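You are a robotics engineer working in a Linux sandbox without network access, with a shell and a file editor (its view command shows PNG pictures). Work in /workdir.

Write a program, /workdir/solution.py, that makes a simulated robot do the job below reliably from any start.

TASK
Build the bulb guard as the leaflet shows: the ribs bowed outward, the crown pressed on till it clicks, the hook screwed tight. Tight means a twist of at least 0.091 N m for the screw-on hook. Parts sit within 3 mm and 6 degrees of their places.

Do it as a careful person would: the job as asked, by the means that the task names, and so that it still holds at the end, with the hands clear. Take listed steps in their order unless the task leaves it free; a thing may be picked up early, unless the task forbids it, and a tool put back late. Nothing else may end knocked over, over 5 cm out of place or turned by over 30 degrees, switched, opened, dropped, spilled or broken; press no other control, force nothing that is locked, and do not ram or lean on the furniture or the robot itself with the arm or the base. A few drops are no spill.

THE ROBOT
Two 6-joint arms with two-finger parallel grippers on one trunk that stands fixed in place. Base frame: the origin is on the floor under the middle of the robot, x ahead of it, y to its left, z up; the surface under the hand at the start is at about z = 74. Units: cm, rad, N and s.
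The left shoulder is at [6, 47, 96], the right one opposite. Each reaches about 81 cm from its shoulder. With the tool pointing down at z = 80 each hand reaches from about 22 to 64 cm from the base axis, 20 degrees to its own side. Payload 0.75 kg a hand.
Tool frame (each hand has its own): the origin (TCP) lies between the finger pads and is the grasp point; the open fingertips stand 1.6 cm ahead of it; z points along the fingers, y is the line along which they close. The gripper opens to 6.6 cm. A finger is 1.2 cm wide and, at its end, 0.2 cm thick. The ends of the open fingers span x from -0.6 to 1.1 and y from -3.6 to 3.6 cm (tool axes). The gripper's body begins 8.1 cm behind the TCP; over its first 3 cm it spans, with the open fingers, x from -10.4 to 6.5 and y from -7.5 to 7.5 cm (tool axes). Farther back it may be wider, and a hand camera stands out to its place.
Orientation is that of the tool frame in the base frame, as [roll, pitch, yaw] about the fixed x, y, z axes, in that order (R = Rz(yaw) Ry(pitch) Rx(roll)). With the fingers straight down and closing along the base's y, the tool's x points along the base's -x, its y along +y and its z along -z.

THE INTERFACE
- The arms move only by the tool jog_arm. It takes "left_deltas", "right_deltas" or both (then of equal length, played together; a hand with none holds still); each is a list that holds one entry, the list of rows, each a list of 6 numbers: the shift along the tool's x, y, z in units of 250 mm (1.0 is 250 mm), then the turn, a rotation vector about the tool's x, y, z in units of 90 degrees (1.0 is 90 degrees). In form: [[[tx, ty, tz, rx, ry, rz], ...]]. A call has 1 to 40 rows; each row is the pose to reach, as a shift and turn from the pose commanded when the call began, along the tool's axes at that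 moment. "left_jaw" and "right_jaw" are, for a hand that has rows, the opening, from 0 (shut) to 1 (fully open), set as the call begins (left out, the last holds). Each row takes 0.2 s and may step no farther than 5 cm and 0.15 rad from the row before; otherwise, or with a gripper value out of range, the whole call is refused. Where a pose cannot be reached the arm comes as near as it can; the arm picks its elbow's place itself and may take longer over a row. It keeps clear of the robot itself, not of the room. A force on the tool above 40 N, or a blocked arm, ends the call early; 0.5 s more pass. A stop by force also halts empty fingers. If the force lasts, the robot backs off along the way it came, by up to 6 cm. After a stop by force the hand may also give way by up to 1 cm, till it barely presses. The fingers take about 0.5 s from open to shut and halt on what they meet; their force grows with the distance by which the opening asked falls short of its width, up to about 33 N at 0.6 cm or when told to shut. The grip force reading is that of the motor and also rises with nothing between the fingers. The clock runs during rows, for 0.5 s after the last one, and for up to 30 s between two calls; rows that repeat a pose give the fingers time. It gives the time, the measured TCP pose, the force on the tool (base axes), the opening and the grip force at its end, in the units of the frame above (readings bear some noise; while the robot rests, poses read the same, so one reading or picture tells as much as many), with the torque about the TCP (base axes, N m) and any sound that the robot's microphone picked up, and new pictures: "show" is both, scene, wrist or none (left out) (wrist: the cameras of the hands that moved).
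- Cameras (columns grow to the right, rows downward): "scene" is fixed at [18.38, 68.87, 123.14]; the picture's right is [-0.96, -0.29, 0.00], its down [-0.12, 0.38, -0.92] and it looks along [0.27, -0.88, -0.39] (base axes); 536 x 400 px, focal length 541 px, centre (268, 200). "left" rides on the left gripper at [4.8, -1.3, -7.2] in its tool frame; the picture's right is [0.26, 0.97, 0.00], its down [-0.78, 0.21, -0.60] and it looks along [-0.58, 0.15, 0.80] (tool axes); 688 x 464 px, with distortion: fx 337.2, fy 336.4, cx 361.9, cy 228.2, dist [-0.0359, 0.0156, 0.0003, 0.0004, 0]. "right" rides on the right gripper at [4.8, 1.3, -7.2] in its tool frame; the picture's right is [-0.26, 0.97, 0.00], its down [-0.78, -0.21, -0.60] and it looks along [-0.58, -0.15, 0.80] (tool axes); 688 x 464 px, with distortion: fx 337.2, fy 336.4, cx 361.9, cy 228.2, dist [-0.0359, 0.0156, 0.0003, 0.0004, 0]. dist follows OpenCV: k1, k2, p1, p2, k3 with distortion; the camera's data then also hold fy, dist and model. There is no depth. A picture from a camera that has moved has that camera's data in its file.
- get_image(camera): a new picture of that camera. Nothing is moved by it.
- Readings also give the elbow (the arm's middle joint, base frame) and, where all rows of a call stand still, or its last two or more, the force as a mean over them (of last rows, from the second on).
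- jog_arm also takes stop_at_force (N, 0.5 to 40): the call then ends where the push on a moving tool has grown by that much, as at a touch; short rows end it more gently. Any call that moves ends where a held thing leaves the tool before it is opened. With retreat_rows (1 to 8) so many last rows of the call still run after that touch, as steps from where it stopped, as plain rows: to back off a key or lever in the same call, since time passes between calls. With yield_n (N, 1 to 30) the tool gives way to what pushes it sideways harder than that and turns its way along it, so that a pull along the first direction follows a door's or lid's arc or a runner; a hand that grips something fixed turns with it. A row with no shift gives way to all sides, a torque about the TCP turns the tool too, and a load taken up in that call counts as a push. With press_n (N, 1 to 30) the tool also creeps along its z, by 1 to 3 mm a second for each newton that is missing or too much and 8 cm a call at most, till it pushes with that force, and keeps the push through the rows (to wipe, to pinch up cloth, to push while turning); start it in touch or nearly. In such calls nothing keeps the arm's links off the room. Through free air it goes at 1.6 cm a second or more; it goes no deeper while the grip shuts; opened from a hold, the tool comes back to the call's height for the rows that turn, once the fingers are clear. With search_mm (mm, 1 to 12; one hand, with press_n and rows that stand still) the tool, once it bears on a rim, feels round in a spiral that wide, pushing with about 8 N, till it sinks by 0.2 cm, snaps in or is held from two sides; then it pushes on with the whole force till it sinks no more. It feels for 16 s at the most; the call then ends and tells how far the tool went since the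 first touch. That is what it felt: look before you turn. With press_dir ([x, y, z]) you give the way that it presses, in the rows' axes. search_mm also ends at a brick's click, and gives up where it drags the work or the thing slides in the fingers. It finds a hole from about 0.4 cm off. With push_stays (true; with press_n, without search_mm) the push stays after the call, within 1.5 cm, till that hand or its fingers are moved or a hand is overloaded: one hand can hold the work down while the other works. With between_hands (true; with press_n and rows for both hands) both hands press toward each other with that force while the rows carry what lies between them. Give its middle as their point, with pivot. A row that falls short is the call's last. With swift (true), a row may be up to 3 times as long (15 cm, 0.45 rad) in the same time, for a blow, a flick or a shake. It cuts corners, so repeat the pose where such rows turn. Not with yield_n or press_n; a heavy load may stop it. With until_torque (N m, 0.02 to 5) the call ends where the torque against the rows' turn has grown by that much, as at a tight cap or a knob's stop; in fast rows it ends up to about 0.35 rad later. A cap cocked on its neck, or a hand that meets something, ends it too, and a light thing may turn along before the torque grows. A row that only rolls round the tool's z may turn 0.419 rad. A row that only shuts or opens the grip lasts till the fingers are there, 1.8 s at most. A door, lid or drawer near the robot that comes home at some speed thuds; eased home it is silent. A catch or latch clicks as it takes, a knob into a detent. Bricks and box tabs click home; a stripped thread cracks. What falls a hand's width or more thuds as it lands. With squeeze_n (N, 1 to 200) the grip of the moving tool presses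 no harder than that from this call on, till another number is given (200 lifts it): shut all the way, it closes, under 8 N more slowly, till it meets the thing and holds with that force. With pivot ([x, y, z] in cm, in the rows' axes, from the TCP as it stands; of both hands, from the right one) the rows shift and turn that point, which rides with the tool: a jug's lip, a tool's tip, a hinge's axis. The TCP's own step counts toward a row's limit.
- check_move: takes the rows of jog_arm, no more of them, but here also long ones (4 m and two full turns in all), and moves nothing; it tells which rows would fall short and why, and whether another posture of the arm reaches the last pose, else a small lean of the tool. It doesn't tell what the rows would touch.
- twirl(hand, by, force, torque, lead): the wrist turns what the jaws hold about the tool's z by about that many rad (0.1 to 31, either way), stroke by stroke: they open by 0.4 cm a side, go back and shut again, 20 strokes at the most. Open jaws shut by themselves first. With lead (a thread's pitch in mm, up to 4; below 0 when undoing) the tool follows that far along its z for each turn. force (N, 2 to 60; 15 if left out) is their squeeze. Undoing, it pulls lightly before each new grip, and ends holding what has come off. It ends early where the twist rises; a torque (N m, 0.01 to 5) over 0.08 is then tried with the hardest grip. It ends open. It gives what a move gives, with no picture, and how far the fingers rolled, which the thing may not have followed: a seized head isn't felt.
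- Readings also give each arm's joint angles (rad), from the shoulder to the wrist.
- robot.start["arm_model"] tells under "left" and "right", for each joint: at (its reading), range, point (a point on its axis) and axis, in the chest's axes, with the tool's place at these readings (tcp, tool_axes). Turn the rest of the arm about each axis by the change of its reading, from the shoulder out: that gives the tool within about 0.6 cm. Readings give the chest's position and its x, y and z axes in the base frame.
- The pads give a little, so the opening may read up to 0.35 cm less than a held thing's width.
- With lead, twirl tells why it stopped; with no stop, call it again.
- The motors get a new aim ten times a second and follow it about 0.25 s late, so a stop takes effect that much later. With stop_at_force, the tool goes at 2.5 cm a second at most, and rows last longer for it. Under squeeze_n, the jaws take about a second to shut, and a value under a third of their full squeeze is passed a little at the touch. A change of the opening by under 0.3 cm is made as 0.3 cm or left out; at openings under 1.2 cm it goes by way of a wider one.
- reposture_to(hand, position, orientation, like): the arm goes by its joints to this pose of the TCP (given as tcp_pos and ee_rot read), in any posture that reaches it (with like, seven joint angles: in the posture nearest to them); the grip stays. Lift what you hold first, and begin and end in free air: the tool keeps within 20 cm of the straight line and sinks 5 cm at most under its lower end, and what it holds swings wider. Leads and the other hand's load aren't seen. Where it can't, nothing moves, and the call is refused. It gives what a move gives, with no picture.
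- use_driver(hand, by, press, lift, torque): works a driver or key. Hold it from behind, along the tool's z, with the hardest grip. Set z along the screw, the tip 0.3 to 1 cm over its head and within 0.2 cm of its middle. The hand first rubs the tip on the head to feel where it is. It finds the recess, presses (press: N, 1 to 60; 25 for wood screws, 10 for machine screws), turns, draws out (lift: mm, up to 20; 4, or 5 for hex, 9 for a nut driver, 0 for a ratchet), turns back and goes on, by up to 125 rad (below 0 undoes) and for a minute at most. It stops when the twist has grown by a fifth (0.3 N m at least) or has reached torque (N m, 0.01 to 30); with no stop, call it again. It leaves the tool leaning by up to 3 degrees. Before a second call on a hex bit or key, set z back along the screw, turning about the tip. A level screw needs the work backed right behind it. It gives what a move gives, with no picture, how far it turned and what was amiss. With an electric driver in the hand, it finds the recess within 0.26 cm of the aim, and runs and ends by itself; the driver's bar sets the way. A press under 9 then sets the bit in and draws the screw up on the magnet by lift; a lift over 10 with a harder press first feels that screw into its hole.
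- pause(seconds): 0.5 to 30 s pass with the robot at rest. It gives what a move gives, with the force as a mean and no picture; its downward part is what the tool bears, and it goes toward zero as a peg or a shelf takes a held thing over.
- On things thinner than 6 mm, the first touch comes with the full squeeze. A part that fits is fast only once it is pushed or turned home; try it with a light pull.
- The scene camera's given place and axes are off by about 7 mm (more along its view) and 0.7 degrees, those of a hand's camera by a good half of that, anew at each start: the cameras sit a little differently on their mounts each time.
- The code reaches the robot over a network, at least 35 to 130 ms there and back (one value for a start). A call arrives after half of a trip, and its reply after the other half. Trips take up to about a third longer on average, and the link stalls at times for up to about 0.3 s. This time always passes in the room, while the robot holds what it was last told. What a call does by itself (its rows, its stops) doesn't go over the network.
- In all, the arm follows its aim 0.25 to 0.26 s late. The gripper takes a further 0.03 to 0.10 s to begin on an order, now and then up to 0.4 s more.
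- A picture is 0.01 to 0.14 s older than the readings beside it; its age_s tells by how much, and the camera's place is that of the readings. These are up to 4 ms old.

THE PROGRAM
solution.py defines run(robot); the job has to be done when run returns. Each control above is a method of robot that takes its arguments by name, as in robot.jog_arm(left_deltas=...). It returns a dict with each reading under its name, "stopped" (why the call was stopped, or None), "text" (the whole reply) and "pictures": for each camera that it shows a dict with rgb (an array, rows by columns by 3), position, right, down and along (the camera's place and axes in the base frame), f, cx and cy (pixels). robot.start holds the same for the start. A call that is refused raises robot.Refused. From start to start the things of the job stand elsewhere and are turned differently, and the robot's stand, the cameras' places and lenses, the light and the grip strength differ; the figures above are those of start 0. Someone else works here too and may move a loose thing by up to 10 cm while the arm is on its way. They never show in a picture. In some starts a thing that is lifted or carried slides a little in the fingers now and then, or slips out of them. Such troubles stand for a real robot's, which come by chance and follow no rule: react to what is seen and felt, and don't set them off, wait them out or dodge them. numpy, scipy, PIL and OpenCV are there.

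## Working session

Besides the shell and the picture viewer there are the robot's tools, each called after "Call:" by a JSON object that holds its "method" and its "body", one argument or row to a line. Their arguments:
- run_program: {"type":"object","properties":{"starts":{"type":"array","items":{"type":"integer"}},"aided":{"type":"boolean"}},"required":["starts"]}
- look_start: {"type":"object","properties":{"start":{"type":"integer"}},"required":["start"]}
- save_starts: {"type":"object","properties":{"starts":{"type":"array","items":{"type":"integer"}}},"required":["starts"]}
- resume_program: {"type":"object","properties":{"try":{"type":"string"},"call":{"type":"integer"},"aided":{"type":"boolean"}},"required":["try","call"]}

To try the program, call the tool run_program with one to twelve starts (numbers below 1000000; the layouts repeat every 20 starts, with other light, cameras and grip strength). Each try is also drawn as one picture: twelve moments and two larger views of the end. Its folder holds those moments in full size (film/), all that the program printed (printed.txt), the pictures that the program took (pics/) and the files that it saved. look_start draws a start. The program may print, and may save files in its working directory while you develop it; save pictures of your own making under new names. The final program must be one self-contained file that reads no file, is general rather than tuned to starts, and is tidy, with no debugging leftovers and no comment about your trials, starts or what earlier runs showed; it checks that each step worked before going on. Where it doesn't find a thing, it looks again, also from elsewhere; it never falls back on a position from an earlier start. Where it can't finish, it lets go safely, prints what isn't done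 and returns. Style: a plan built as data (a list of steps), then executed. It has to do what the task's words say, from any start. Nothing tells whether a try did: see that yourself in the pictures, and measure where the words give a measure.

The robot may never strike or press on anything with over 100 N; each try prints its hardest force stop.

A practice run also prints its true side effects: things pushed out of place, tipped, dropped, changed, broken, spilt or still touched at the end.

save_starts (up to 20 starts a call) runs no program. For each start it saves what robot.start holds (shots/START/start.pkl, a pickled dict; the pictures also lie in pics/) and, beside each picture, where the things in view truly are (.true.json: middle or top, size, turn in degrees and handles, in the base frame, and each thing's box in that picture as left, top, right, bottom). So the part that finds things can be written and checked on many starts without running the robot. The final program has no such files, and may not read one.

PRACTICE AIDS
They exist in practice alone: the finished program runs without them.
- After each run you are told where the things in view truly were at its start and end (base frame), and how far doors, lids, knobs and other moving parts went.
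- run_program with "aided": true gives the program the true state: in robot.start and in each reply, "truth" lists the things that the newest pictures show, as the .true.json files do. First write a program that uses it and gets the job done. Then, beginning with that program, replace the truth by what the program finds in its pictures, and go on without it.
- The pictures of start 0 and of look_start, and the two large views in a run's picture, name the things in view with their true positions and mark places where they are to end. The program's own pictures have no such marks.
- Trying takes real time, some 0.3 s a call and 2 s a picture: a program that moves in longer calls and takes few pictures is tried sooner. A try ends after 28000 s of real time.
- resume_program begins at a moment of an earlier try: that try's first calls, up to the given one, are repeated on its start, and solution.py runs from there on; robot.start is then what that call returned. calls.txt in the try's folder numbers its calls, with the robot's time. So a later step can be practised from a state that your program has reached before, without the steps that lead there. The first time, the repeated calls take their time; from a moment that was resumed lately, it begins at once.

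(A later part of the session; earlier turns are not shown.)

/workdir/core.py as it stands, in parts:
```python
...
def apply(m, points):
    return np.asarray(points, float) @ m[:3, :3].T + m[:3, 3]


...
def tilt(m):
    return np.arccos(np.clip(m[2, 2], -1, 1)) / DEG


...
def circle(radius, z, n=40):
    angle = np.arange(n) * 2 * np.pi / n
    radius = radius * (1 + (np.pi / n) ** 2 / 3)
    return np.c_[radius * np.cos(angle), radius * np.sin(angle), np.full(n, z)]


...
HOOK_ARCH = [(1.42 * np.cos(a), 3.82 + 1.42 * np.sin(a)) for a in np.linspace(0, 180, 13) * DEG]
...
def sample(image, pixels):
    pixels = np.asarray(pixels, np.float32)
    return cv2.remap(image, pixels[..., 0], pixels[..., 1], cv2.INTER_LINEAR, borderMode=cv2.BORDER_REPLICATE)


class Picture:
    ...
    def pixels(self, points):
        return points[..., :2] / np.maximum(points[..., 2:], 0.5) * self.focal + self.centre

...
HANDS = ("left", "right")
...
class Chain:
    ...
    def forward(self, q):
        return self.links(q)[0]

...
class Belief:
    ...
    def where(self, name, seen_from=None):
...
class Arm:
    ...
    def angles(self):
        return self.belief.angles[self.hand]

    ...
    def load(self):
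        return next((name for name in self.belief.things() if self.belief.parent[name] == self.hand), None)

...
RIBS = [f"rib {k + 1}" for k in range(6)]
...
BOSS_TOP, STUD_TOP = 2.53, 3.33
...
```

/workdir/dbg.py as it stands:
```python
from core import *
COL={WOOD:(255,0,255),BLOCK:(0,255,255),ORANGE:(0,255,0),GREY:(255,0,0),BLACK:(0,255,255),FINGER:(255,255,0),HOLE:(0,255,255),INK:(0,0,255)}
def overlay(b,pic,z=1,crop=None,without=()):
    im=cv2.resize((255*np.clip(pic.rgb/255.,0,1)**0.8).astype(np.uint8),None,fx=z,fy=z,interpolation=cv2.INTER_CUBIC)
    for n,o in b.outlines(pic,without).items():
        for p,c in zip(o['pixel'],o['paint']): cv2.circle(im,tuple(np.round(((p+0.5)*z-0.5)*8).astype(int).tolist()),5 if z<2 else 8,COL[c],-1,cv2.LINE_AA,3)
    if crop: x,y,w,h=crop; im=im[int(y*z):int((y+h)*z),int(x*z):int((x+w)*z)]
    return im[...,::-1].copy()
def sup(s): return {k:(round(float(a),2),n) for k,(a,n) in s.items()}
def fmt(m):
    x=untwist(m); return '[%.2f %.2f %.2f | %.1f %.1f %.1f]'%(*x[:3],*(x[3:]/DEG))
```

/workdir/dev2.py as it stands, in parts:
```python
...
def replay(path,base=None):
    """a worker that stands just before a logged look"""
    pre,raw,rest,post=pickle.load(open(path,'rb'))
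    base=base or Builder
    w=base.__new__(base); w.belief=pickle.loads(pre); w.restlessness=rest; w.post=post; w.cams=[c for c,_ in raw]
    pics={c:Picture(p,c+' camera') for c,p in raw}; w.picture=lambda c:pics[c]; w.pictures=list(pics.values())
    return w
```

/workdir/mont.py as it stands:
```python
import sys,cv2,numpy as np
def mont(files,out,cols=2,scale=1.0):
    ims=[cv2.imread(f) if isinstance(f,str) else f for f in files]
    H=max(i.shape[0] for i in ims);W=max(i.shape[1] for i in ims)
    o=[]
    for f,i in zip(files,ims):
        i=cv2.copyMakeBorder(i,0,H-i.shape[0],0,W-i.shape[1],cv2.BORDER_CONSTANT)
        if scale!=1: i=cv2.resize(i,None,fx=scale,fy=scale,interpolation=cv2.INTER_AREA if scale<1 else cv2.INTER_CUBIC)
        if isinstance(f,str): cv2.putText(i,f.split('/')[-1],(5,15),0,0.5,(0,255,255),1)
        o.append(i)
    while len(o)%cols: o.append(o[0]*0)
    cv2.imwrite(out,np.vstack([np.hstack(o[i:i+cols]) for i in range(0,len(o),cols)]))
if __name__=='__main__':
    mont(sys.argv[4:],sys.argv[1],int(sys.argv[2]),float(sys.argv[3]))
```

View /workdir/my/a.png

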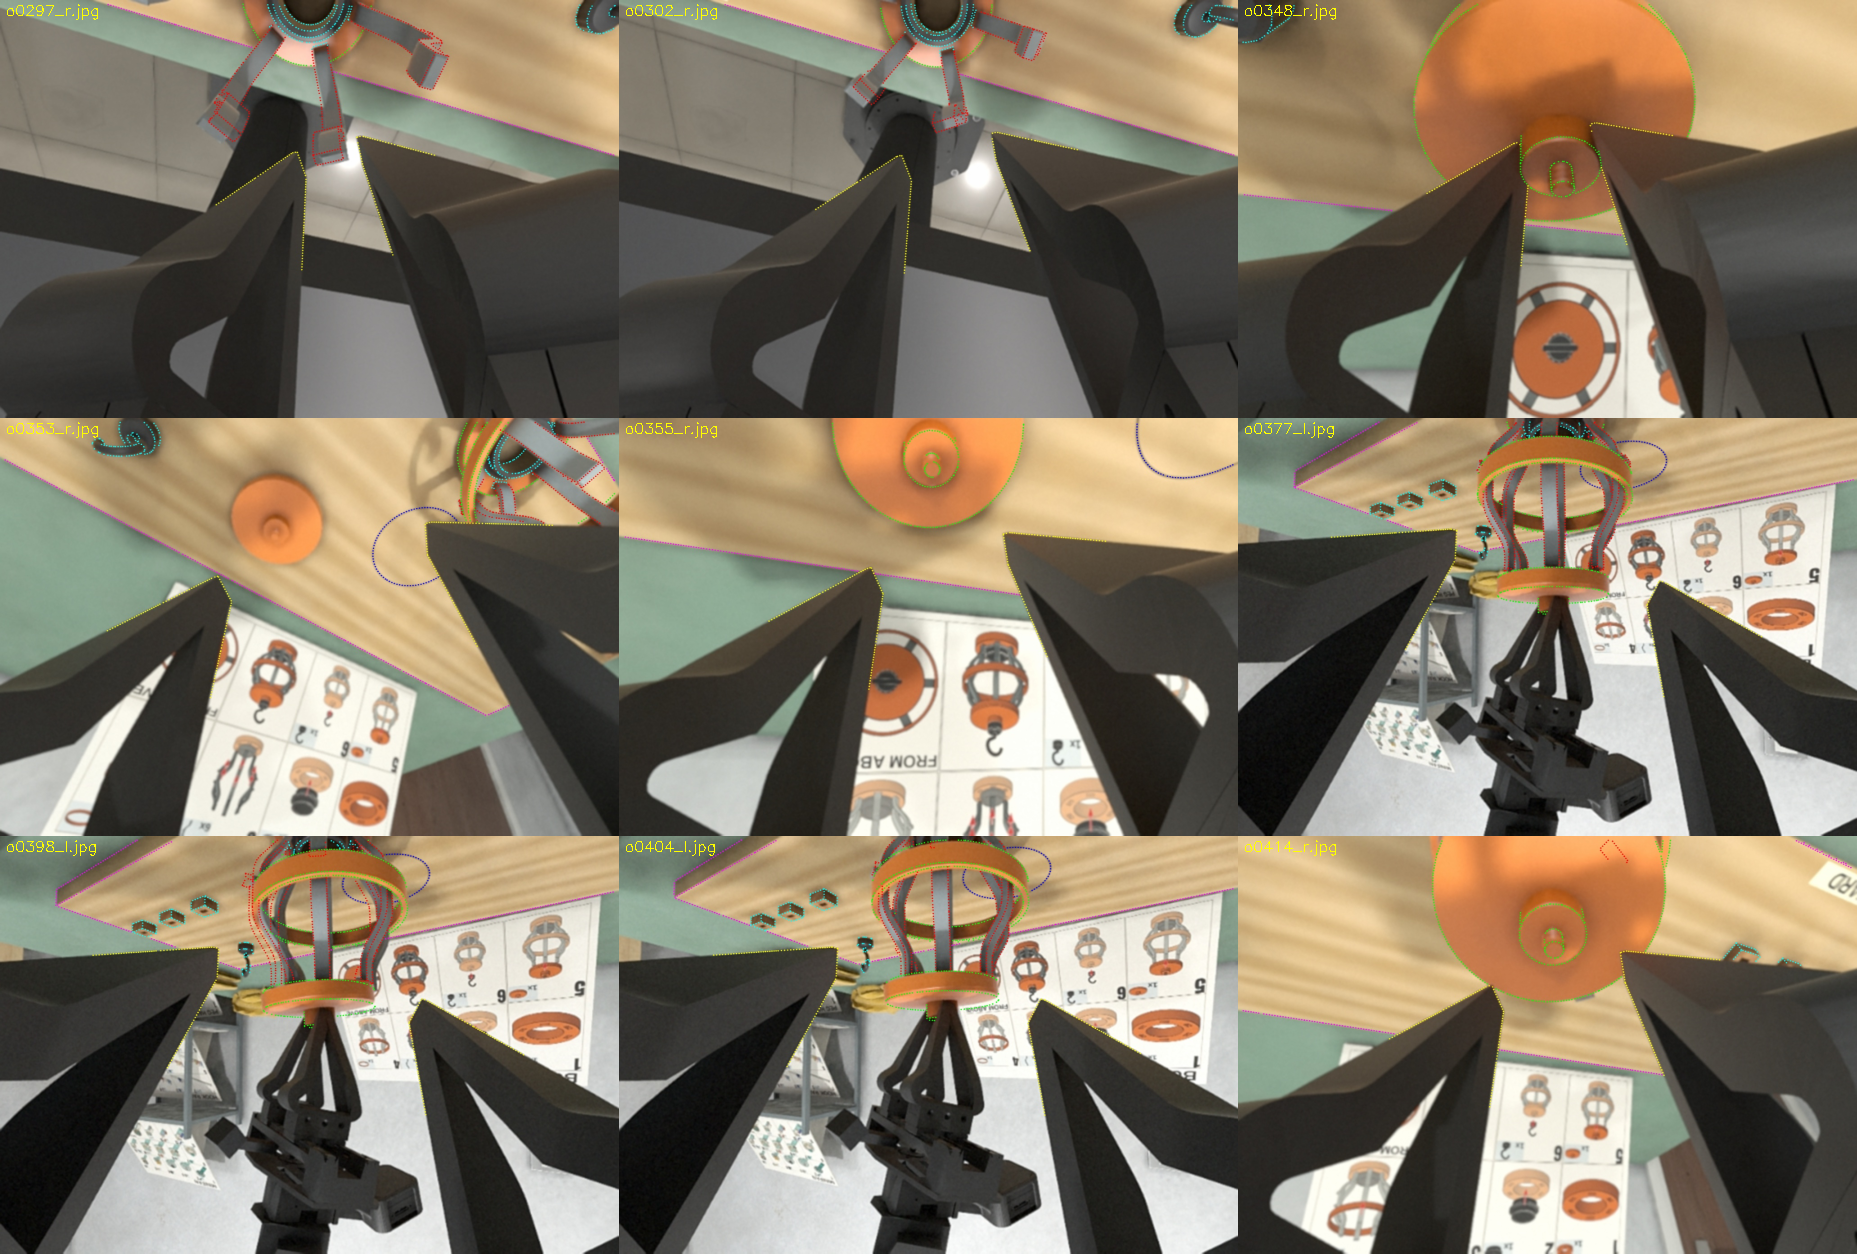

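```bash
cd /workdir; cat > t12.py <<'E'
from dev2 import *
import glob,re
for d in sorted(glob.glob('runs/045_*')+glob.glob('runs/044_*')):
    L=[l.split()[0] for l in open(d+'/looks.txt') if "'right', 'left'" in l or "'left', 'right'" in l]
    calls=[l.split() for l in open(d+'/calls.txt')]
    for n in L:
        b=pickle.load(open('%s/l%04d.pkl'%(d,int(n)),'rb'))[3]
        if b.parent['crown'] in HANDS and b.where('crown','collar')[2,3]<15:
            tops=np.array([apply(b.where(r,'collar'),(0.48,0,13.8)) for r in RIBS])
            c=b.where('crown','collar')
            k=[c_[3] for c_ in calls if c_[0].isdigit() and int(n)<int(c_[0])<int(n)+13]
            print(d[5:],n,'crown',fmt(c)[:-7],'topsmid',tops.mean(0)[:2],'r',np.linalg.norm(tops[:,:2]-c[:2,3],axis=1),'hoop',b.where('hoop','collar')[:3,3],'presses',k.count('reposture_to'))
E
python3 t12.py
```

```text
044_start0 365 crown [0.04 0.03 14.63 | -0.2 0. topsmid [ 0.03 -0.  ] r [3.78 3.46 3.37 3.   3.72 3.46] hoop [ 0.12 -0.12  7.02] presses 1
044_start1 402 crown [0.16 0.09 14.94 | 0.2 -0. topsmid [-0.02  0.07] r [3.47 3.56 3.55 3.54 3.65 3.8 ] hoop [0.02 0.02 7.  ] presses 2
044_start5 369 crown [-0.03 0.06 14.46 | 0.0 0.3  topsmid [ 0.05 -0.08] r [3.73 3.89 3.76 3.52 3.53 3.51] hoop [ 0.   -0.09  6.99] presses 2
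045_start23 546 crown [-0.04 -0.01 14.54 | -0.1 -0. topsmid [-0.    0.07] r [3.69 3.81 3.68 3.49 3.42 3.58] hoop [0.02 0.08 7.03] presses 2
045_start24 396 crown [-0.02 0.02 14.69 | 0.1 0.2 topsmid [ 0.08 -0.07] r [3.81 3.75 3.51 3.68 3.55 3.43] hoop [ 0.04 -0.06  7.  ] presses 1
045_start26 435 crown [0.03 -0.05 14.58 | 0.1 0. topsmid [0.   0.08] r [3.74 3.81 3.62 3.52 3.5  3.56] hoop [-0.01  0.01  7.03] presses 0
045_start27 491 crown [0.01 0.01 14.78 | -0.1 0.2 topsmid [-0.01  0.02] r [3.58 3.61 3.52 3.63 3.66 3.65] hoop [-0.02 -0.03  6.99] presses 2
045_start28 466 crown [-0.04 -0.07 14.59 | 0.0 0.1 topsmid [-0.05 -0.06] r [3.63 3.56 3.57 3.65 3.68 3.59] hoop [-0.05 -0.1   6.99] presses 1
045_start29 493 crown [-0.01 0.00 14.63 | -0.0 0.4 topsmid [-0.09  0.14] r [3.5  3.81 3.88 3.43 3.48 3.71] hoop [-0.04  0.11  7.  ] presses 2
045_start30 376 crown [-0.04 0.03 14.55 | -0.0 0 topsmid [-0.13  0.  ] r [3.51 3.52 3.75 3.49 3.65 3.86] hoop [-0.11  0.04  7.04] presses 2
045_start32 495 crown [0.05 -0.02 14.64 | 0.1 -0. topsmid [-0.1  -0.04] r [3.47 3.7  3.81 3.37 3.54 3.81] hoop [-0.07 -0.05  6.99] presses 2
045_start34 377 crown [-0.19 -0.04 14.43 | -0.5 0.0 topsmid [-0.08  0.14] r [3.58 3.96 3.19 3.38 3.34 3.63] hoop [-0.07  0.13  7.  ] presses 4
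045_start34 398 crown [-0.26 -0.15 14.29 | -0.8 1.1 topsmid [-0.03  0.14] r [3.66 4.17 3.14 3.33 3.22 3.57] hoop [0.52 0.33 7.01] presses 1
045_start34 404 crown [-0.15 0.09 14.26 | -0.4 0.9 topsmid [0.2  0.26] r [4.14 3.85 2.89 3.47 3.31 3.25] hoop [0.48 0.32 7.01] presses 2
045_start35 423 crown [0.04 -0.03 14.67 | 0.0 0.1 topsmid [-0.07  0.08] r [3.43 3.63 3.89 3.42 3.6  3.74] hoop [-0.05  0.04  7.  ] presses 1
045_start39 639 crown [-0.10 -0.03 14.60 | 0.1 -0.2 topsmid [ 0.04 -0.01] r [3.78 3.7  3.54 3.71 3.56 3.42] hoop [ 0.07 -0.03  7.  ] presses 2
```

```bash
cd /workdir; for s in 24 27 32 28 39; do echo == $s; m=$(grep -o 'M10@[0-9]*' runs/045_start$s/printed.txt | cut -c5-); awk -v m=$m '$1>m+9 && $1<m+52' runs/045_start$s/looks.txt | sed 's/board[^ ]* //;s/holders[^ ]* //;s/rib[^ ]* //g;s/bush[^ ]* //;s/collar[^ ]* //' | head -8; done
```

```text
== 24
416 ('right',) hook:98/133 right:100/127
419 ('right',) crown:94/107 hoop:90/131 hook:96/134 right:84/125
424 ('right',) crown:99/110 hoop:92/127 hook:94/135 right:86/124
426 ('left',) crown:85/135 hoop:99/167 hook:77/13 left:96/159
428 ('left',) crown:89/166 hoop:92/180 hook:79/14 left:99/158
430 ('left',) crown:90/182 hoop:79/251 hook:76/17 left:96/159
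436 ('left', 'right') crown:75/282 hoop:86/330 hook:31/197 left:95/100 right:77/162
== 27
512 ('left',) hook:93/138 left:100/137
515 ('left',) crown:97/119 hoop:94/82 hook:96/137 left:100/138
520 ('left',) crown:0/124 hoop:30/81 hook:95/138 left:100/137 bush:2/129
523 ('right',) crown:14/102 hoop:10/133 hook:66/29 right:99/182
525 ('right',) crown:20/120 hoop:20/131 hook:17/36 right:98/160 rib1:12/17
527 ('right',) crown:19/126 hoop:7/91 hook:28/39 right:88/155 bush:2/42
535 ('left',) crown:58/127 hoop:70/81 hook:91/138 left:100/137
540 ('left',) crown:53/134 hoop:37/139 hook:94/135 left:100/135 bush:5/131
== 32
519 ('right',) hook:96/167 right:100/175
525 ('right',) hook:97/147 right:100/132
527 ('right',) crown:100/102 hoop:100/81 hook:95/148 right:92/130 bush:1/102
532 ('right',) crown:98/117 hoop:89/88 hook:96/149 right:95/132
534 ('left',) crown:84/140 hoop:73/233 hook:96/25 left:90/159 rib5:2/54
536 ('left',) crown:86/152 hoop:71/270 hook:97/31 left:91/159
538 ('left',) crown:84/202 hoop:74/226 hook:84/37 left:96/159
541 ('left', 'right') crown:89/273 hoop:75/271 hook:97/183 left:97/92 right:94/132
== 28
487 ('right',) hook:82/147 right:100/185
492 ('right',) hook:79/119 right:100/126
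494 ('right',) hook:80/117 right:100/124
496 ('right',) hook:82/119 right:98/124
500 ('right',) hook:94/65 right:100/181
502 ('right',) hook:87/89 right:100/184
504 ('right',) hook:88/129 right:99/184
506 ('right',) hook:91/169 right:100/183
== 39
661 ('right',) hook:91/127 right:100/119
664 ('right',) crown:98/100 hoop:96/100 hook:92/127 right:87/119
668 ('right',) crown:99/103 hoop:93/106 hook:92/129 right:91/120
670 ('left',) crown:86/98 hoop:97/201 hook:89/27 left:98/163
672 ('left',) crown:89/170 hoop:93/237 hook:88/34 left:100/164
674 ('left',) crown:93/190 hoop:91/245 hook:97/37 left:99/164
678 ('left', 'right') crown:88/260 hoop:92/326 hook:92/163 left:94/127 right:92/119
681 ('left', 'right') crown:86/278 hoop:90/328 hook:84/157 left:95/126 right:94/119
```

```bash
cd /workdir; awk '$1>540 && $1<575' runs/045_start32/looks.txt | sed 's/board[^ ]* //;s/holders[^ ]* //;s/rib[^ ]* //g;s/bush[^ ]* //;s/collar[^ ]* //'; awk '$1>505 && $1<550' runs/045_start28/looks.txt | sed 's/board[^ ]* //;s/holders[^ ]* //;s/rib[^ ]* //g;s/bush[^ ]* //;s/collar[^ ]* //'; f=$(ls runs/045_start32/o05[45]*_r.jpg | sed -n '2,4p'); python3 mont.py my/a.png 3 0.45 runs/045_start24/o0{430_l,436_l,436_r}.jpg runs/045_start27/o0{515_l,520_l,523_r}.jpg $f
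```

```text
541 ('left', 'right') crown:89/273 hoop:75/271 hook:97/183 left:97/92 right:94/132
544 ('left', 'right') crown:91/281 hoop:74/258 hook:95/179 left:95/92 right:92/132
554 ('left', 'right') crown:86/332 hoop:74/317 hook:22/240 left:93/91 right:85/161
557 ('left', 'right') crown:81/348 hoop:74/298 hook:21/252 left:96/162 right:82/160 rib5:0/5
564 ('left',) crown:63/186 hoop:59/152 hook:100/2 left:96/163 rib3:62/16
570 ('left', 'right') crown:87/325 hoop:74/271 hook:25/113 left:99/98 right:83/161
573 ('left', 'right') crown:82/322 hoop:81/298 hook:26/199 left:99/97 right:84/162
506 ('right',) hook:91/169 right:100/183
509 ('right',) hook:90/145 right:100/140
512 ('right',) crown:99/134 hoop:98/61 hook:91/146 right:91/140 rib3:0/2
515 ('right',) crown:98/115 hoop:81/93 hook:93/149 right:92/140
518 ('left',) crown:85/107 hoop:99/145 hook:86/74 left:98/147
520 ('left',) crown:85/122 hoop:97/151 hook:84/85 left:99/146
522 ('left',) crown:84/120 hoop:90/156 hook:88/95 left:97/134
527 ('left', 'right') crown:80/210 hoop:91/224 hook:90/246 left:100/83 right:93/140
530 ('left', 'right') crown:84/228 hoop:93/206 hook:87/240 left:100/78 right:95/139
540 ('left', 'right') crown:81/248 hoop:93/236 hook:40/156 left:100/63 right:88/171
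543 ('left', 'right') crown:86/254 hoop:92/225 hook:78/168 left:98/112 right:87/171
```

View /workdir/my/a.png

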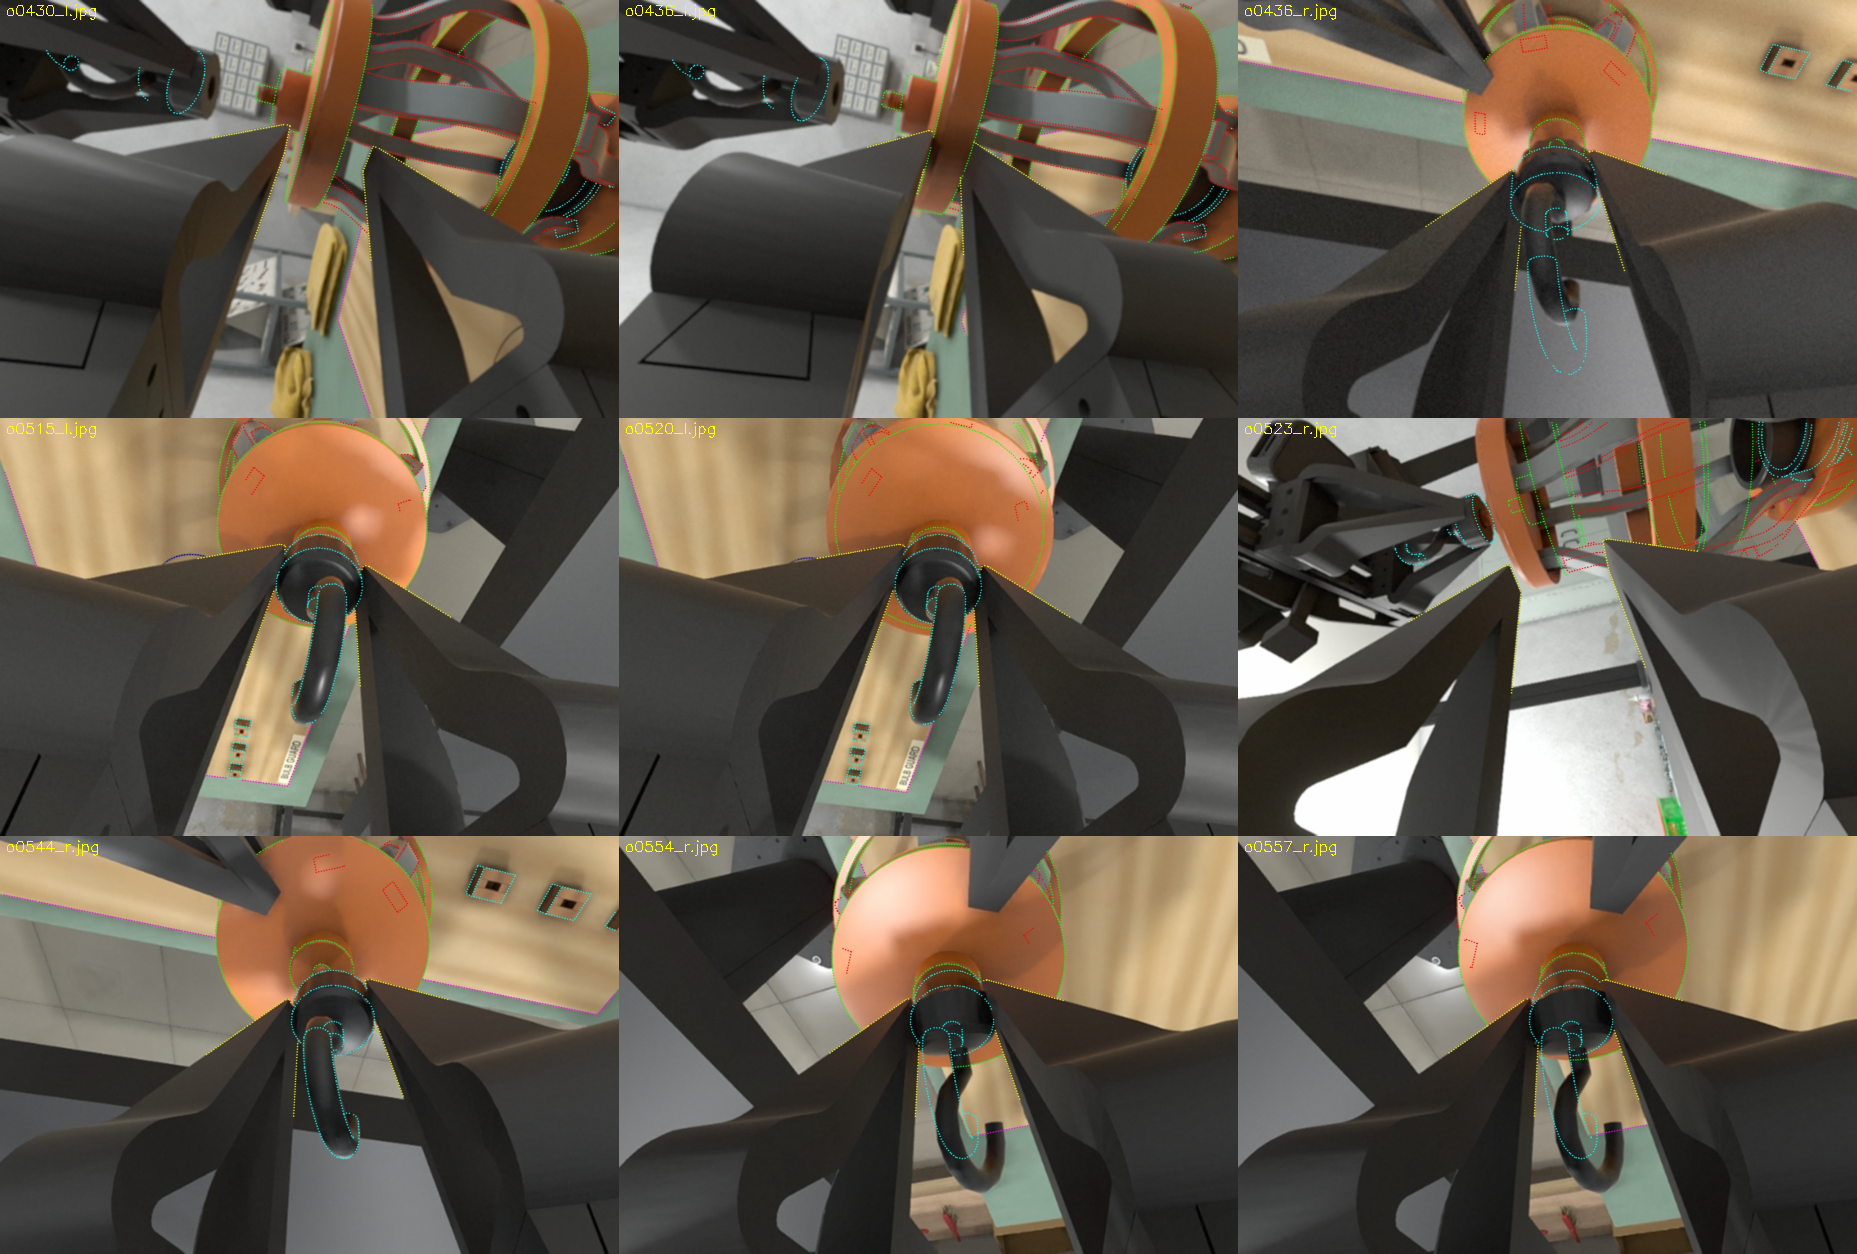

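```bash
cd /workdir; cat > t13.py <<'E'
from dev2 import *
import glob
for d in sorted(glob.glob('runs/045_*')):
    print(d)
    k=0
    for f in sorted(glob.glob(d+'/l0*.pkl'))[-45:]:
        b=pickle.load(open(f,'rb'))[3]
        h=b.parent['hook']
        if h in HANDS and b.parent['crown']=='collar' and np.linalg.norm(b.where('hook','crown')[:2,3])<3:
            k+=1
            if k in(1,2) or (d[-2:] in('27','32','24','28') and k<9):
                m=b.where('hook','crown'); print('  ',f[-8:-4],h[0],m[:3,3]-[0,0,STUD_TOP],'tilt %.1f'%tilt(m),'inhand',b.where('hook',h)[:3,3],'spare %.1f'%(b.chains[h].reach-np.linalg.norm(apply(b.where(h),b.chains[h].wrist)-b.chains[h].points[1])),b.angles[h] if k<3 and d[-2:]=='27' else '')
E
python3 t13.py; sed -n '512,521p' runs/045_start27/calls.txt | tr '\n' ';'
```

```text
runs/045_start23
   0570 l [-0.42 -0.22  0.85] tilt 0.2 inhand [ 0.07 -0.01  1.91] spare 2.1 
   0575 l [-0.09  0.08  0.84] tilt 0.7 inhand [ 0.07 -0.01  1.91] spare 2.2 
runs/045_start24
   0419 r [ 0.05 -0.03  1.22] tilt 0.4 inhand [ 0.12 -0.02  2.17] spare 1.8 
   0424 r [-0.03 -0.02  0.92] tilt 0.2 inhand [ 0.12 -0.02  2.17] spare 1.9 
   0426 r [ 0.27 -0.15  1.94] tilt 15.9 inhand [ 0.36 -0.02  1.5 ] spare 1.9 
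   0428 r [ 0.38 -0.21  2.58] tilt 24.2 inhand [ 0.39 -0.02  1.23] spare 1.9 
   0430 r [ 0.34 -0.2   2.73] tilt 14.5 inhand [ 0.35 -0.02  1.28] spare 1.9 
   0436 r [ 0.42 -0.17  2.83] tilt 14.2 inhand [ 0.38 -0.02  1.28] spare 1.9 
runs/045_start26
   0458 r [0.06 0.1  1.06] tilt 0.3 inhand [-0.01 -0.    2.05] spare 1.6 
   0460 r [0.08 0.01 0.99] tilt 0.2 inhand [-0.01 -0.01  2.05] spare 1.5 
runs/045_start27
   0515 l [ 0.07 -0.21  0.86] tilt 0.5 inhand [0.1  0.02 1.96] spare 2.7 [1.03 0.74 0.79 0.01 1.6  2.61]
   0520 l [-0.04 -0.23  0.94] tilt 0.8 inhand [0.1  0.01 1.94] spare 3.2 [1.03 0.71 0.85 0.01 1.55 2.61]
   0523 l [-0.01 -0.35  1.53] tilt 1.7 inhand [0.1  0.01 1.95] spare 3.1 
   0525 l [ 0.02 -0.36  1.67] tilt 1.9 inhand [0.1  0.01 1.95] spare 3.2 
   0527 l [-0.16 -0.32  2.11] tilt 2.8 inhand [0.11 0.01 1.94] spare 3.1 
   0535 l [ 0.07 -0.45  1.28] tilt 0.6 inhand [0.11 0.01 1.92] spare 2.8 
   0540 l [-0.04 -0.06  0.68] tilt 0.5 inhand [0.12 0.01 1.91] spare 3.4 
   0544 l [-0.19  0.04  0.38] tilt 1.1 inhand [0.12 0.01 1.91] spare 3.4 
runs/045_start28
   0512 r [-0.29 -0.2   0.97] tilt 0.3 inhand [0.17 0.   2.04] spare 3.5 
   0515 r [ 0.01 -0.05  0.89] tilt 0.4 inhand [0.17 0.   2.04] spare 3.3 
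   0518 r [0.06 0.14 1.68] tilt 1.4 inhand [0.17 0.   2.04] spare 3.2 
   0520 r [0.06 0.12 1.83] tilt 1.6 inhand [0.17 0.   2.04] spare 3.2 
   0522 r [0.22 0.41 1.92] tilt 1.3 inhand [0.17 0.   2.04] spare 3.2 
   0527 r [0.3  0.53 1.92] tilt 0.9 inhand [0.17 0.   2.03] spare 3.2 
   0530 r [-0.03  0.11  0.49] tilt 0.1 inhand [0.17 0.   2.03] spare 4.1 
   0540 r [-0.01  0.08 -0.27] tilt 1.7 inhand [0.17 0.   2.03] spare 3.6 
runs/045_start29
   0521 r [-0.17 -0.06  0.78] tilt 0.6 inhand [ 0.05 -0.01  2.22] spare 4.2 
   0525 r [ 0.09 -0.01  0.9 ] tilt 0.2 inhand [ 0.05 -0.01  2.21] spare 4.1 
runs/045_start30
runs/045_start32
   0527 r [-0.59 -0.71  0.91] tilt 0.3 inhand [0.07 0.01 1.97] spare 2.1 
   0532 r [-0.66 -0.34  0.74] tilt 0.1 inhand [0.07 0.01 1.97] spare 2.1 
   0534 r [-0.53 -0.37  1.38] tilt 0.6 inhand [0.07 0.01 1.96] spare 2.1 
   0536 r [-0.52 -0.37  1.54] tilt 0.8 inhand [0.07 0.01 1.96] spare 2.1 
   0538 r [-0.47 -0.43  1.66] tilt 1.2 inhand [0.07 0.01 1.96] spare 2.1 
   0541 r [-0.54 -0.32  1.77] tilt 1.1 inhand [0.08 0.01 1.96] spare 2.1 
   0544 r [-0.65 -0.29  0.73] tilt 0.4 inhand [0.08 0.01 1.96] spare 2.3 
   0554 r [-0.07 -0.28 -0.65] tilt 0.1 inhand [0.08 0.01 1.96] spare 2.1 
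runs/045_start34
   0433 r [ 0.11 -0.1   1.11] tilt 0.5 inhand [ 0.17 -0.02  2.16] spare 0.7 
   0438 r [ 0.11 -0.01  1.25] tilt 0.6 inhand [ 0.17 -0.02  2.16] spare 0.6 
runs/045_start35
   0446 r [-0.08 -0.01  0.83] tilt 0.3 inhand [ 0.13 -0.    1.96] spare 5.3 
   0451 r [ 0.06 -0.01  0.84] tilt 0.2 inhand [ 0.13 -0.    1.96] spare 5.3 
runs/045_start37
runs/045_start39
   0664 r [-0.07 -0.21  0.9 ] tilt 0.1 inhand [ 0.08 -0.    2.02] spare 2.9 
   0668 r [-0.04  0.01  0.84] tilt 0.2 inhand [ 0.08 -0.    2.03] spare 2.8 
512 908.2 s get_image;513 920.8 s jog_arm;514 922.2 s jog_arm;515 922.2 s get_image;516 925.0 s jog_arm;517 926.5 s jog_arm;518 927.7 s jog_arm;519 928.7 s jog_arm;520 928.8 s get_image;521 945.1 s jog_arm;
```

```bash
cd /workdir; python3 - <<'E'
import cv2
from mont import mont
def c(f,x,y,w=640,h=560): 
    i=cv2.imread('runs/045_start'+f+'.jpg')[y:y+h,x:x+w].copy(); cv2.putText(i,f,(5,15),0,0.6,(0,255,255),1); return i
mont([c('32/o0532_r',400,0),c('32/o0541_r',400,0),c('32/o0534_l',300,0),c('28/o0515_r',400,0),c('28/o0527_r',400,0),c('28/o0518_l',400,0)],'my/a.png',3,0.9)
E
```

```text
(no output)
```

View /workdir/my/a.png

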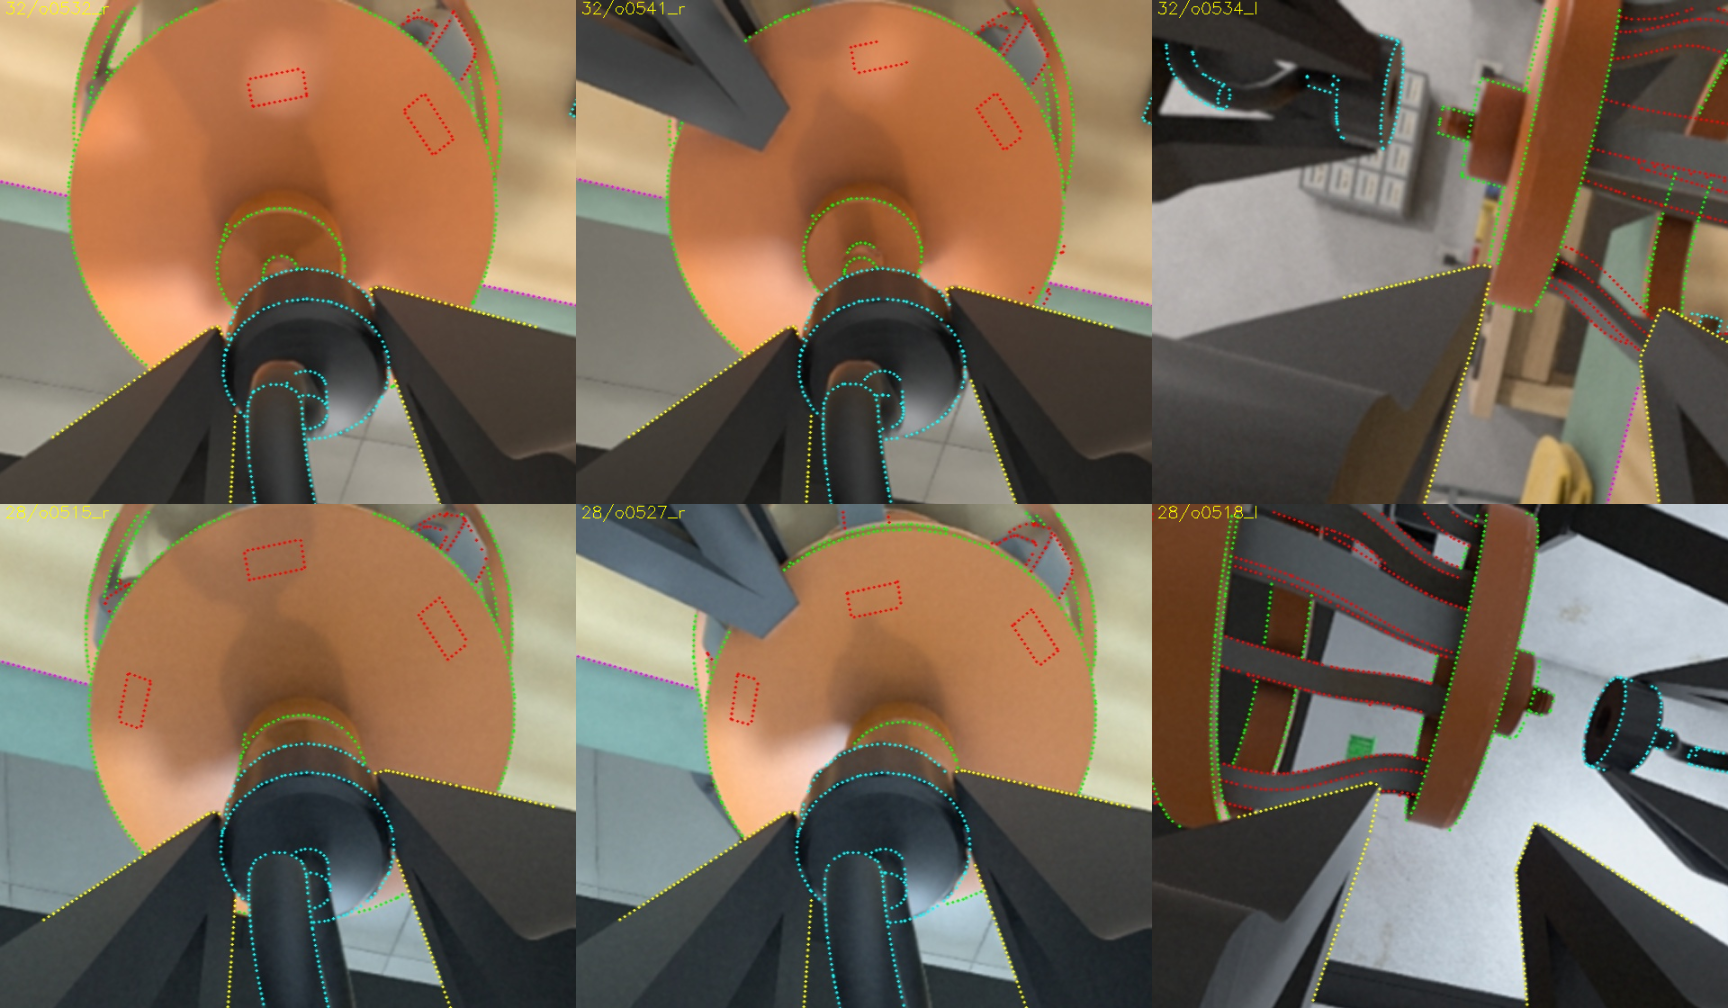

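```bash
cd /workdir; cat > t13.py <<'E'
from dev2 import *
for d,h,ns in (('32','right',(527,532,534,536,538,541,544)),('28','right',(512,515,518,520,522,527,530)),('27','left',(515,520,523,525,527))):
    for n in ns:
        b=pickle.load(open('runs/045_start%s/l%04d.pkl'%(d,n),'rb'))[3]
        print(d,n,np.round(b.angles[h]*1000),'enc',b.chains[h].forward(b.angles[h])[:3,3],'true',b.where(h)[:3,3],'crown',b.where('crown')[:3,3],'collar',fmt(b.where('collar','board')))
E
python3 t13.py; sed -n '525,535p' runs/045_start32/calls.txt | tr '\n' ';'
```

```text
32 527 [  980.   774.   732.    11.  1614. -2601.] enc [36.79 -0.72 95.26] true [36.77 -1.07 95.45] crown [37.1  -0.13 89.24] collar [-10.75 -9.20 0.00 | 0.0 -0.0 -37.5]
32 532 [  987.   779.   727.    10.  1610. -2600.] enc [36.58 -0.38 95.12] true [36.57 -0.76 95.27] crown [37.1  -0.12 89.24] collar [-10.75 -9.20 0.00 | 0.0 -0.0 -37.5]
32 534 [  985.   774.   716.    10.  1617. -2600.] enc [36.71 -0.38 95.73] true [36.64 -0.74 95.86] crown [37.07 -0.11 89.19] collar [-10.76 -9.19 0.00 | 0.0 -0.0 -37.5]
32 536 [  985.   770.   718.     9.  1615. -2599.] enc [36.71 -0.38 95.9 ] true [36.64 -0.72 96.02] crown [37.06 -0.11 89.18] collar [-10.76 -9.19 -0.00 | 0.0 -0.0 -37.8]
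32 538 [  984.   768.   718.    10.  1615. -2600.] enc [36.74 -0.4  96.02] true [36.66 -0.74 96.14] crown [37.03 -0.11 89.19] collar [-10.76 -9.26 0.01 | -0.3 -0.2 -38.4]
32 541 [  984.   764.   720.    11.  1614. -2601.] enc [36.71 -0.4  96.14] true [36.63 -0.73 96.26] crown [37.11 -0.15 89.2 ] collar [-10.68 -9.24 0.02 | -0.0 -0.2 -38.0]
32 544 [  988.   773.   739.     5.  1597. -2586.] enc [36.61 -0.35 95.08] true [36.51 -0.69 95.22] crown [37.11 -0.11 89.21] collar [-10.66 -9.23 0.03 | -0.1 -0.3 -38.1]
28 512 [ 1034.   695.   865.   -10.  1589. -2595.] enc [33.6  -1.03 95.58] true [33.6  -0.87 95.37] crown [34.08 -0.63 89.02] collar [-10.98 0.83 0.00 | 0.0 0.0 85.0]
28 515 [ 1028.   706.   845.    -6.  1594. -2599.] enc [33.94 -0.89 95.56] true [33.92 -0.76 95.28] crown [34.08 -0.62 89.02] collar [-10.98 0.83 -0.00 | 0.0 0.0 85.0]
28 518 [ 1030.   696.   838.    -8.  1593. -2600.] enc [33.97 -0.74 96.35] true [33.96 -0.62 96.06] crown [34.07 -0.63 89.01] collar [-10.97 0.83 -0.00 | 0.0 0.0 85.0]
28 520 [ 1030.   694.   837.    -8.  1595. -2600.] enc [33.96 -0.75 96.5 ] true [33.96 -0.63 96.22] crown [34.06 -0.63 89.01] collar [-10.97 0.84 0.00 | 0.0 0.0 85.1]
28 522 [ 1031.   692.   837.    -9.  1595. -2599.] enc [33.95 -0.74 96.57] true [33.95 -0.62 96.28] crown [33.89 -0.86 88.99] collar [-11.05 0.69 -0.02 | 0.1 -0.5 85.5]
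28 527 [ 1030.   692.   834.    -7.  1597. -2599.] enc [33.96 -0.74 96.67] true [33.95 -0.63 96.38] crown [33.87 -0.95 89.09] collar [-10.85 0.67 0.08 | -0.4 -1.5 85.8]
28 530 [ 1037.   672.   917.   -19.  1540. -2599.] enc [33.58 -1.09 95.23] true [33.59 -1.   94.96] crown [33.88 -0.97 89.11] collar [-10.81 0.68 0.10 | -0.4 -1.7 85.8]
27 515 [1032.  741.  794.   11. 1596. 2606.] enc [33.95 -0.18 95.21] true [34.27  0.19 95.26] crown [34.19  0.33 89.11] collar [-9.24 -14.13 0.00 | -0.0 0.0 93.8]
27 520 [1034.  712.  846.   10. 1551. 2610.] enc [33.84 -0.16 95.26] true [34.13  0.21 95.32] crown [34.19  0.33 89.11] collar [-9.24 -14.13 0.00 | -0.0 0.0 93.8]
27 523 [1035.  702.  844.   10. 1548. 2610.] enc [33.86 -0.26 95.86] true [34.16  0.11 95.91] crown [34.2   0.33 89.11] collar [-9.24 -14.13 0.00 | -0.0 0.0 93.8]
27 525 [1035.  698.  846.   10. 1545. 2610.] enc [33.88 -0.27 96.  ] true [34.18  0.1  96.05] crown [34.2   0.33 89.11] collar [-9.24 -14.13 0.00 | -0.0 0.0 93.8]
27 527 [1035.  693.  843.   10. 1548. 2611.] enc [33.84 -0.3  96.38] true [34.15  0.06 96.45] crown [34.31  0.27 89.08] collar [-9.23 -14.14 -0.02 | 0.5 0.1 94.9]
525 829.4 s get_image;526 842.3 s jog_arm;527 842.4 s get_image;528 846.5 s jog_arm;529 847.7 s jog_arm;530 848.9 s jog_arm;531 850.0 s jog_arm;532 850.1 s get_image;533 863.4 s jog_arm;534 863.4 s get_image;535 869.0 s jog_arm;
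```

```bash
cd /workdir; grep -n "insist" src/*.py; cat > t14.py <<'E'
from dev2 import *
from mont import mont
import glob
c=[]
for d in ('runs/045_start23','runs/045_start27','runs/045_start26','runs/045_start35','runs/045_start29'):
  for l in open(d+'/looks.txt'):
    m=[x for x in l.split() if x.startswith('hook:')]
    if m and int(m[0].split('/')[1])>45 and int(m[0][5:].split('/')[0])>85 and "', '" not in l:
        f='%s/l%04d.pkl'%(d,int(l.split()[0])); pre,raw,_,b=pickle.load(open(f,'rb'))
        if b.parent['hook']!='board': continue
        v=b.where(raw[-1][0]+' camera','hook')[:3,3]-[0,0,3]
        c.append((abs(v[1])/np.linalg.norm(v)**2,f,v))
c.sort(key=lambda x:-x[0]); out=[]
for s,f,v in c[:6]:
    w=replay(f); b=w.post; p=w.pictures[-1]; X,Z=np.meshgrid(np.arange(-2.5,2.5,0.0125),np.arange(6,0,-0.0125))
    px=p.pixels(apply(b.where('hook',p.camera),np.stack([X,0*X,Z],-1))); im=(255*np.clip(sample(p.rgb,px)/255,0,1)**0.7).astype(np.uint8)[...,::-1].copy()
    for x in range(-2,3): im[:,int((x+2.5)*80)]=(255,0,0)
    for z in range(1,6): im[int((6-z)*80)]=(255,0,0)
    for x,z in HOOK_ARCH: cv2.circle(im,(int((x+2.5)*80),int((6-z)*80)),2,(0,255,255),-1)
    out.append(im); print(f,v)
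mont(out,'my/a.png',3,1)
E
python3 t14.py
```

```text
src/c_belief.py:146:    def insist(self, name, other, wanted, sigma):
runs/045_start27/l0062.pkl [-10.33   8.63   8.45]
runs/045_start27/l0060.pkl [-10.42   8.68  10.97]
runs/045_start27/l0066.pkl [-10.32   8.61  11.17]
runs/045_start26/l0269.pkl [ -8.59 -13.33  17.1 ]
runs/045_start23/l0080.pkl [ 14.63 -10.65  10.89]
runs/045_start23/l0058.pkl [-8.96  5.58 11.07]
```

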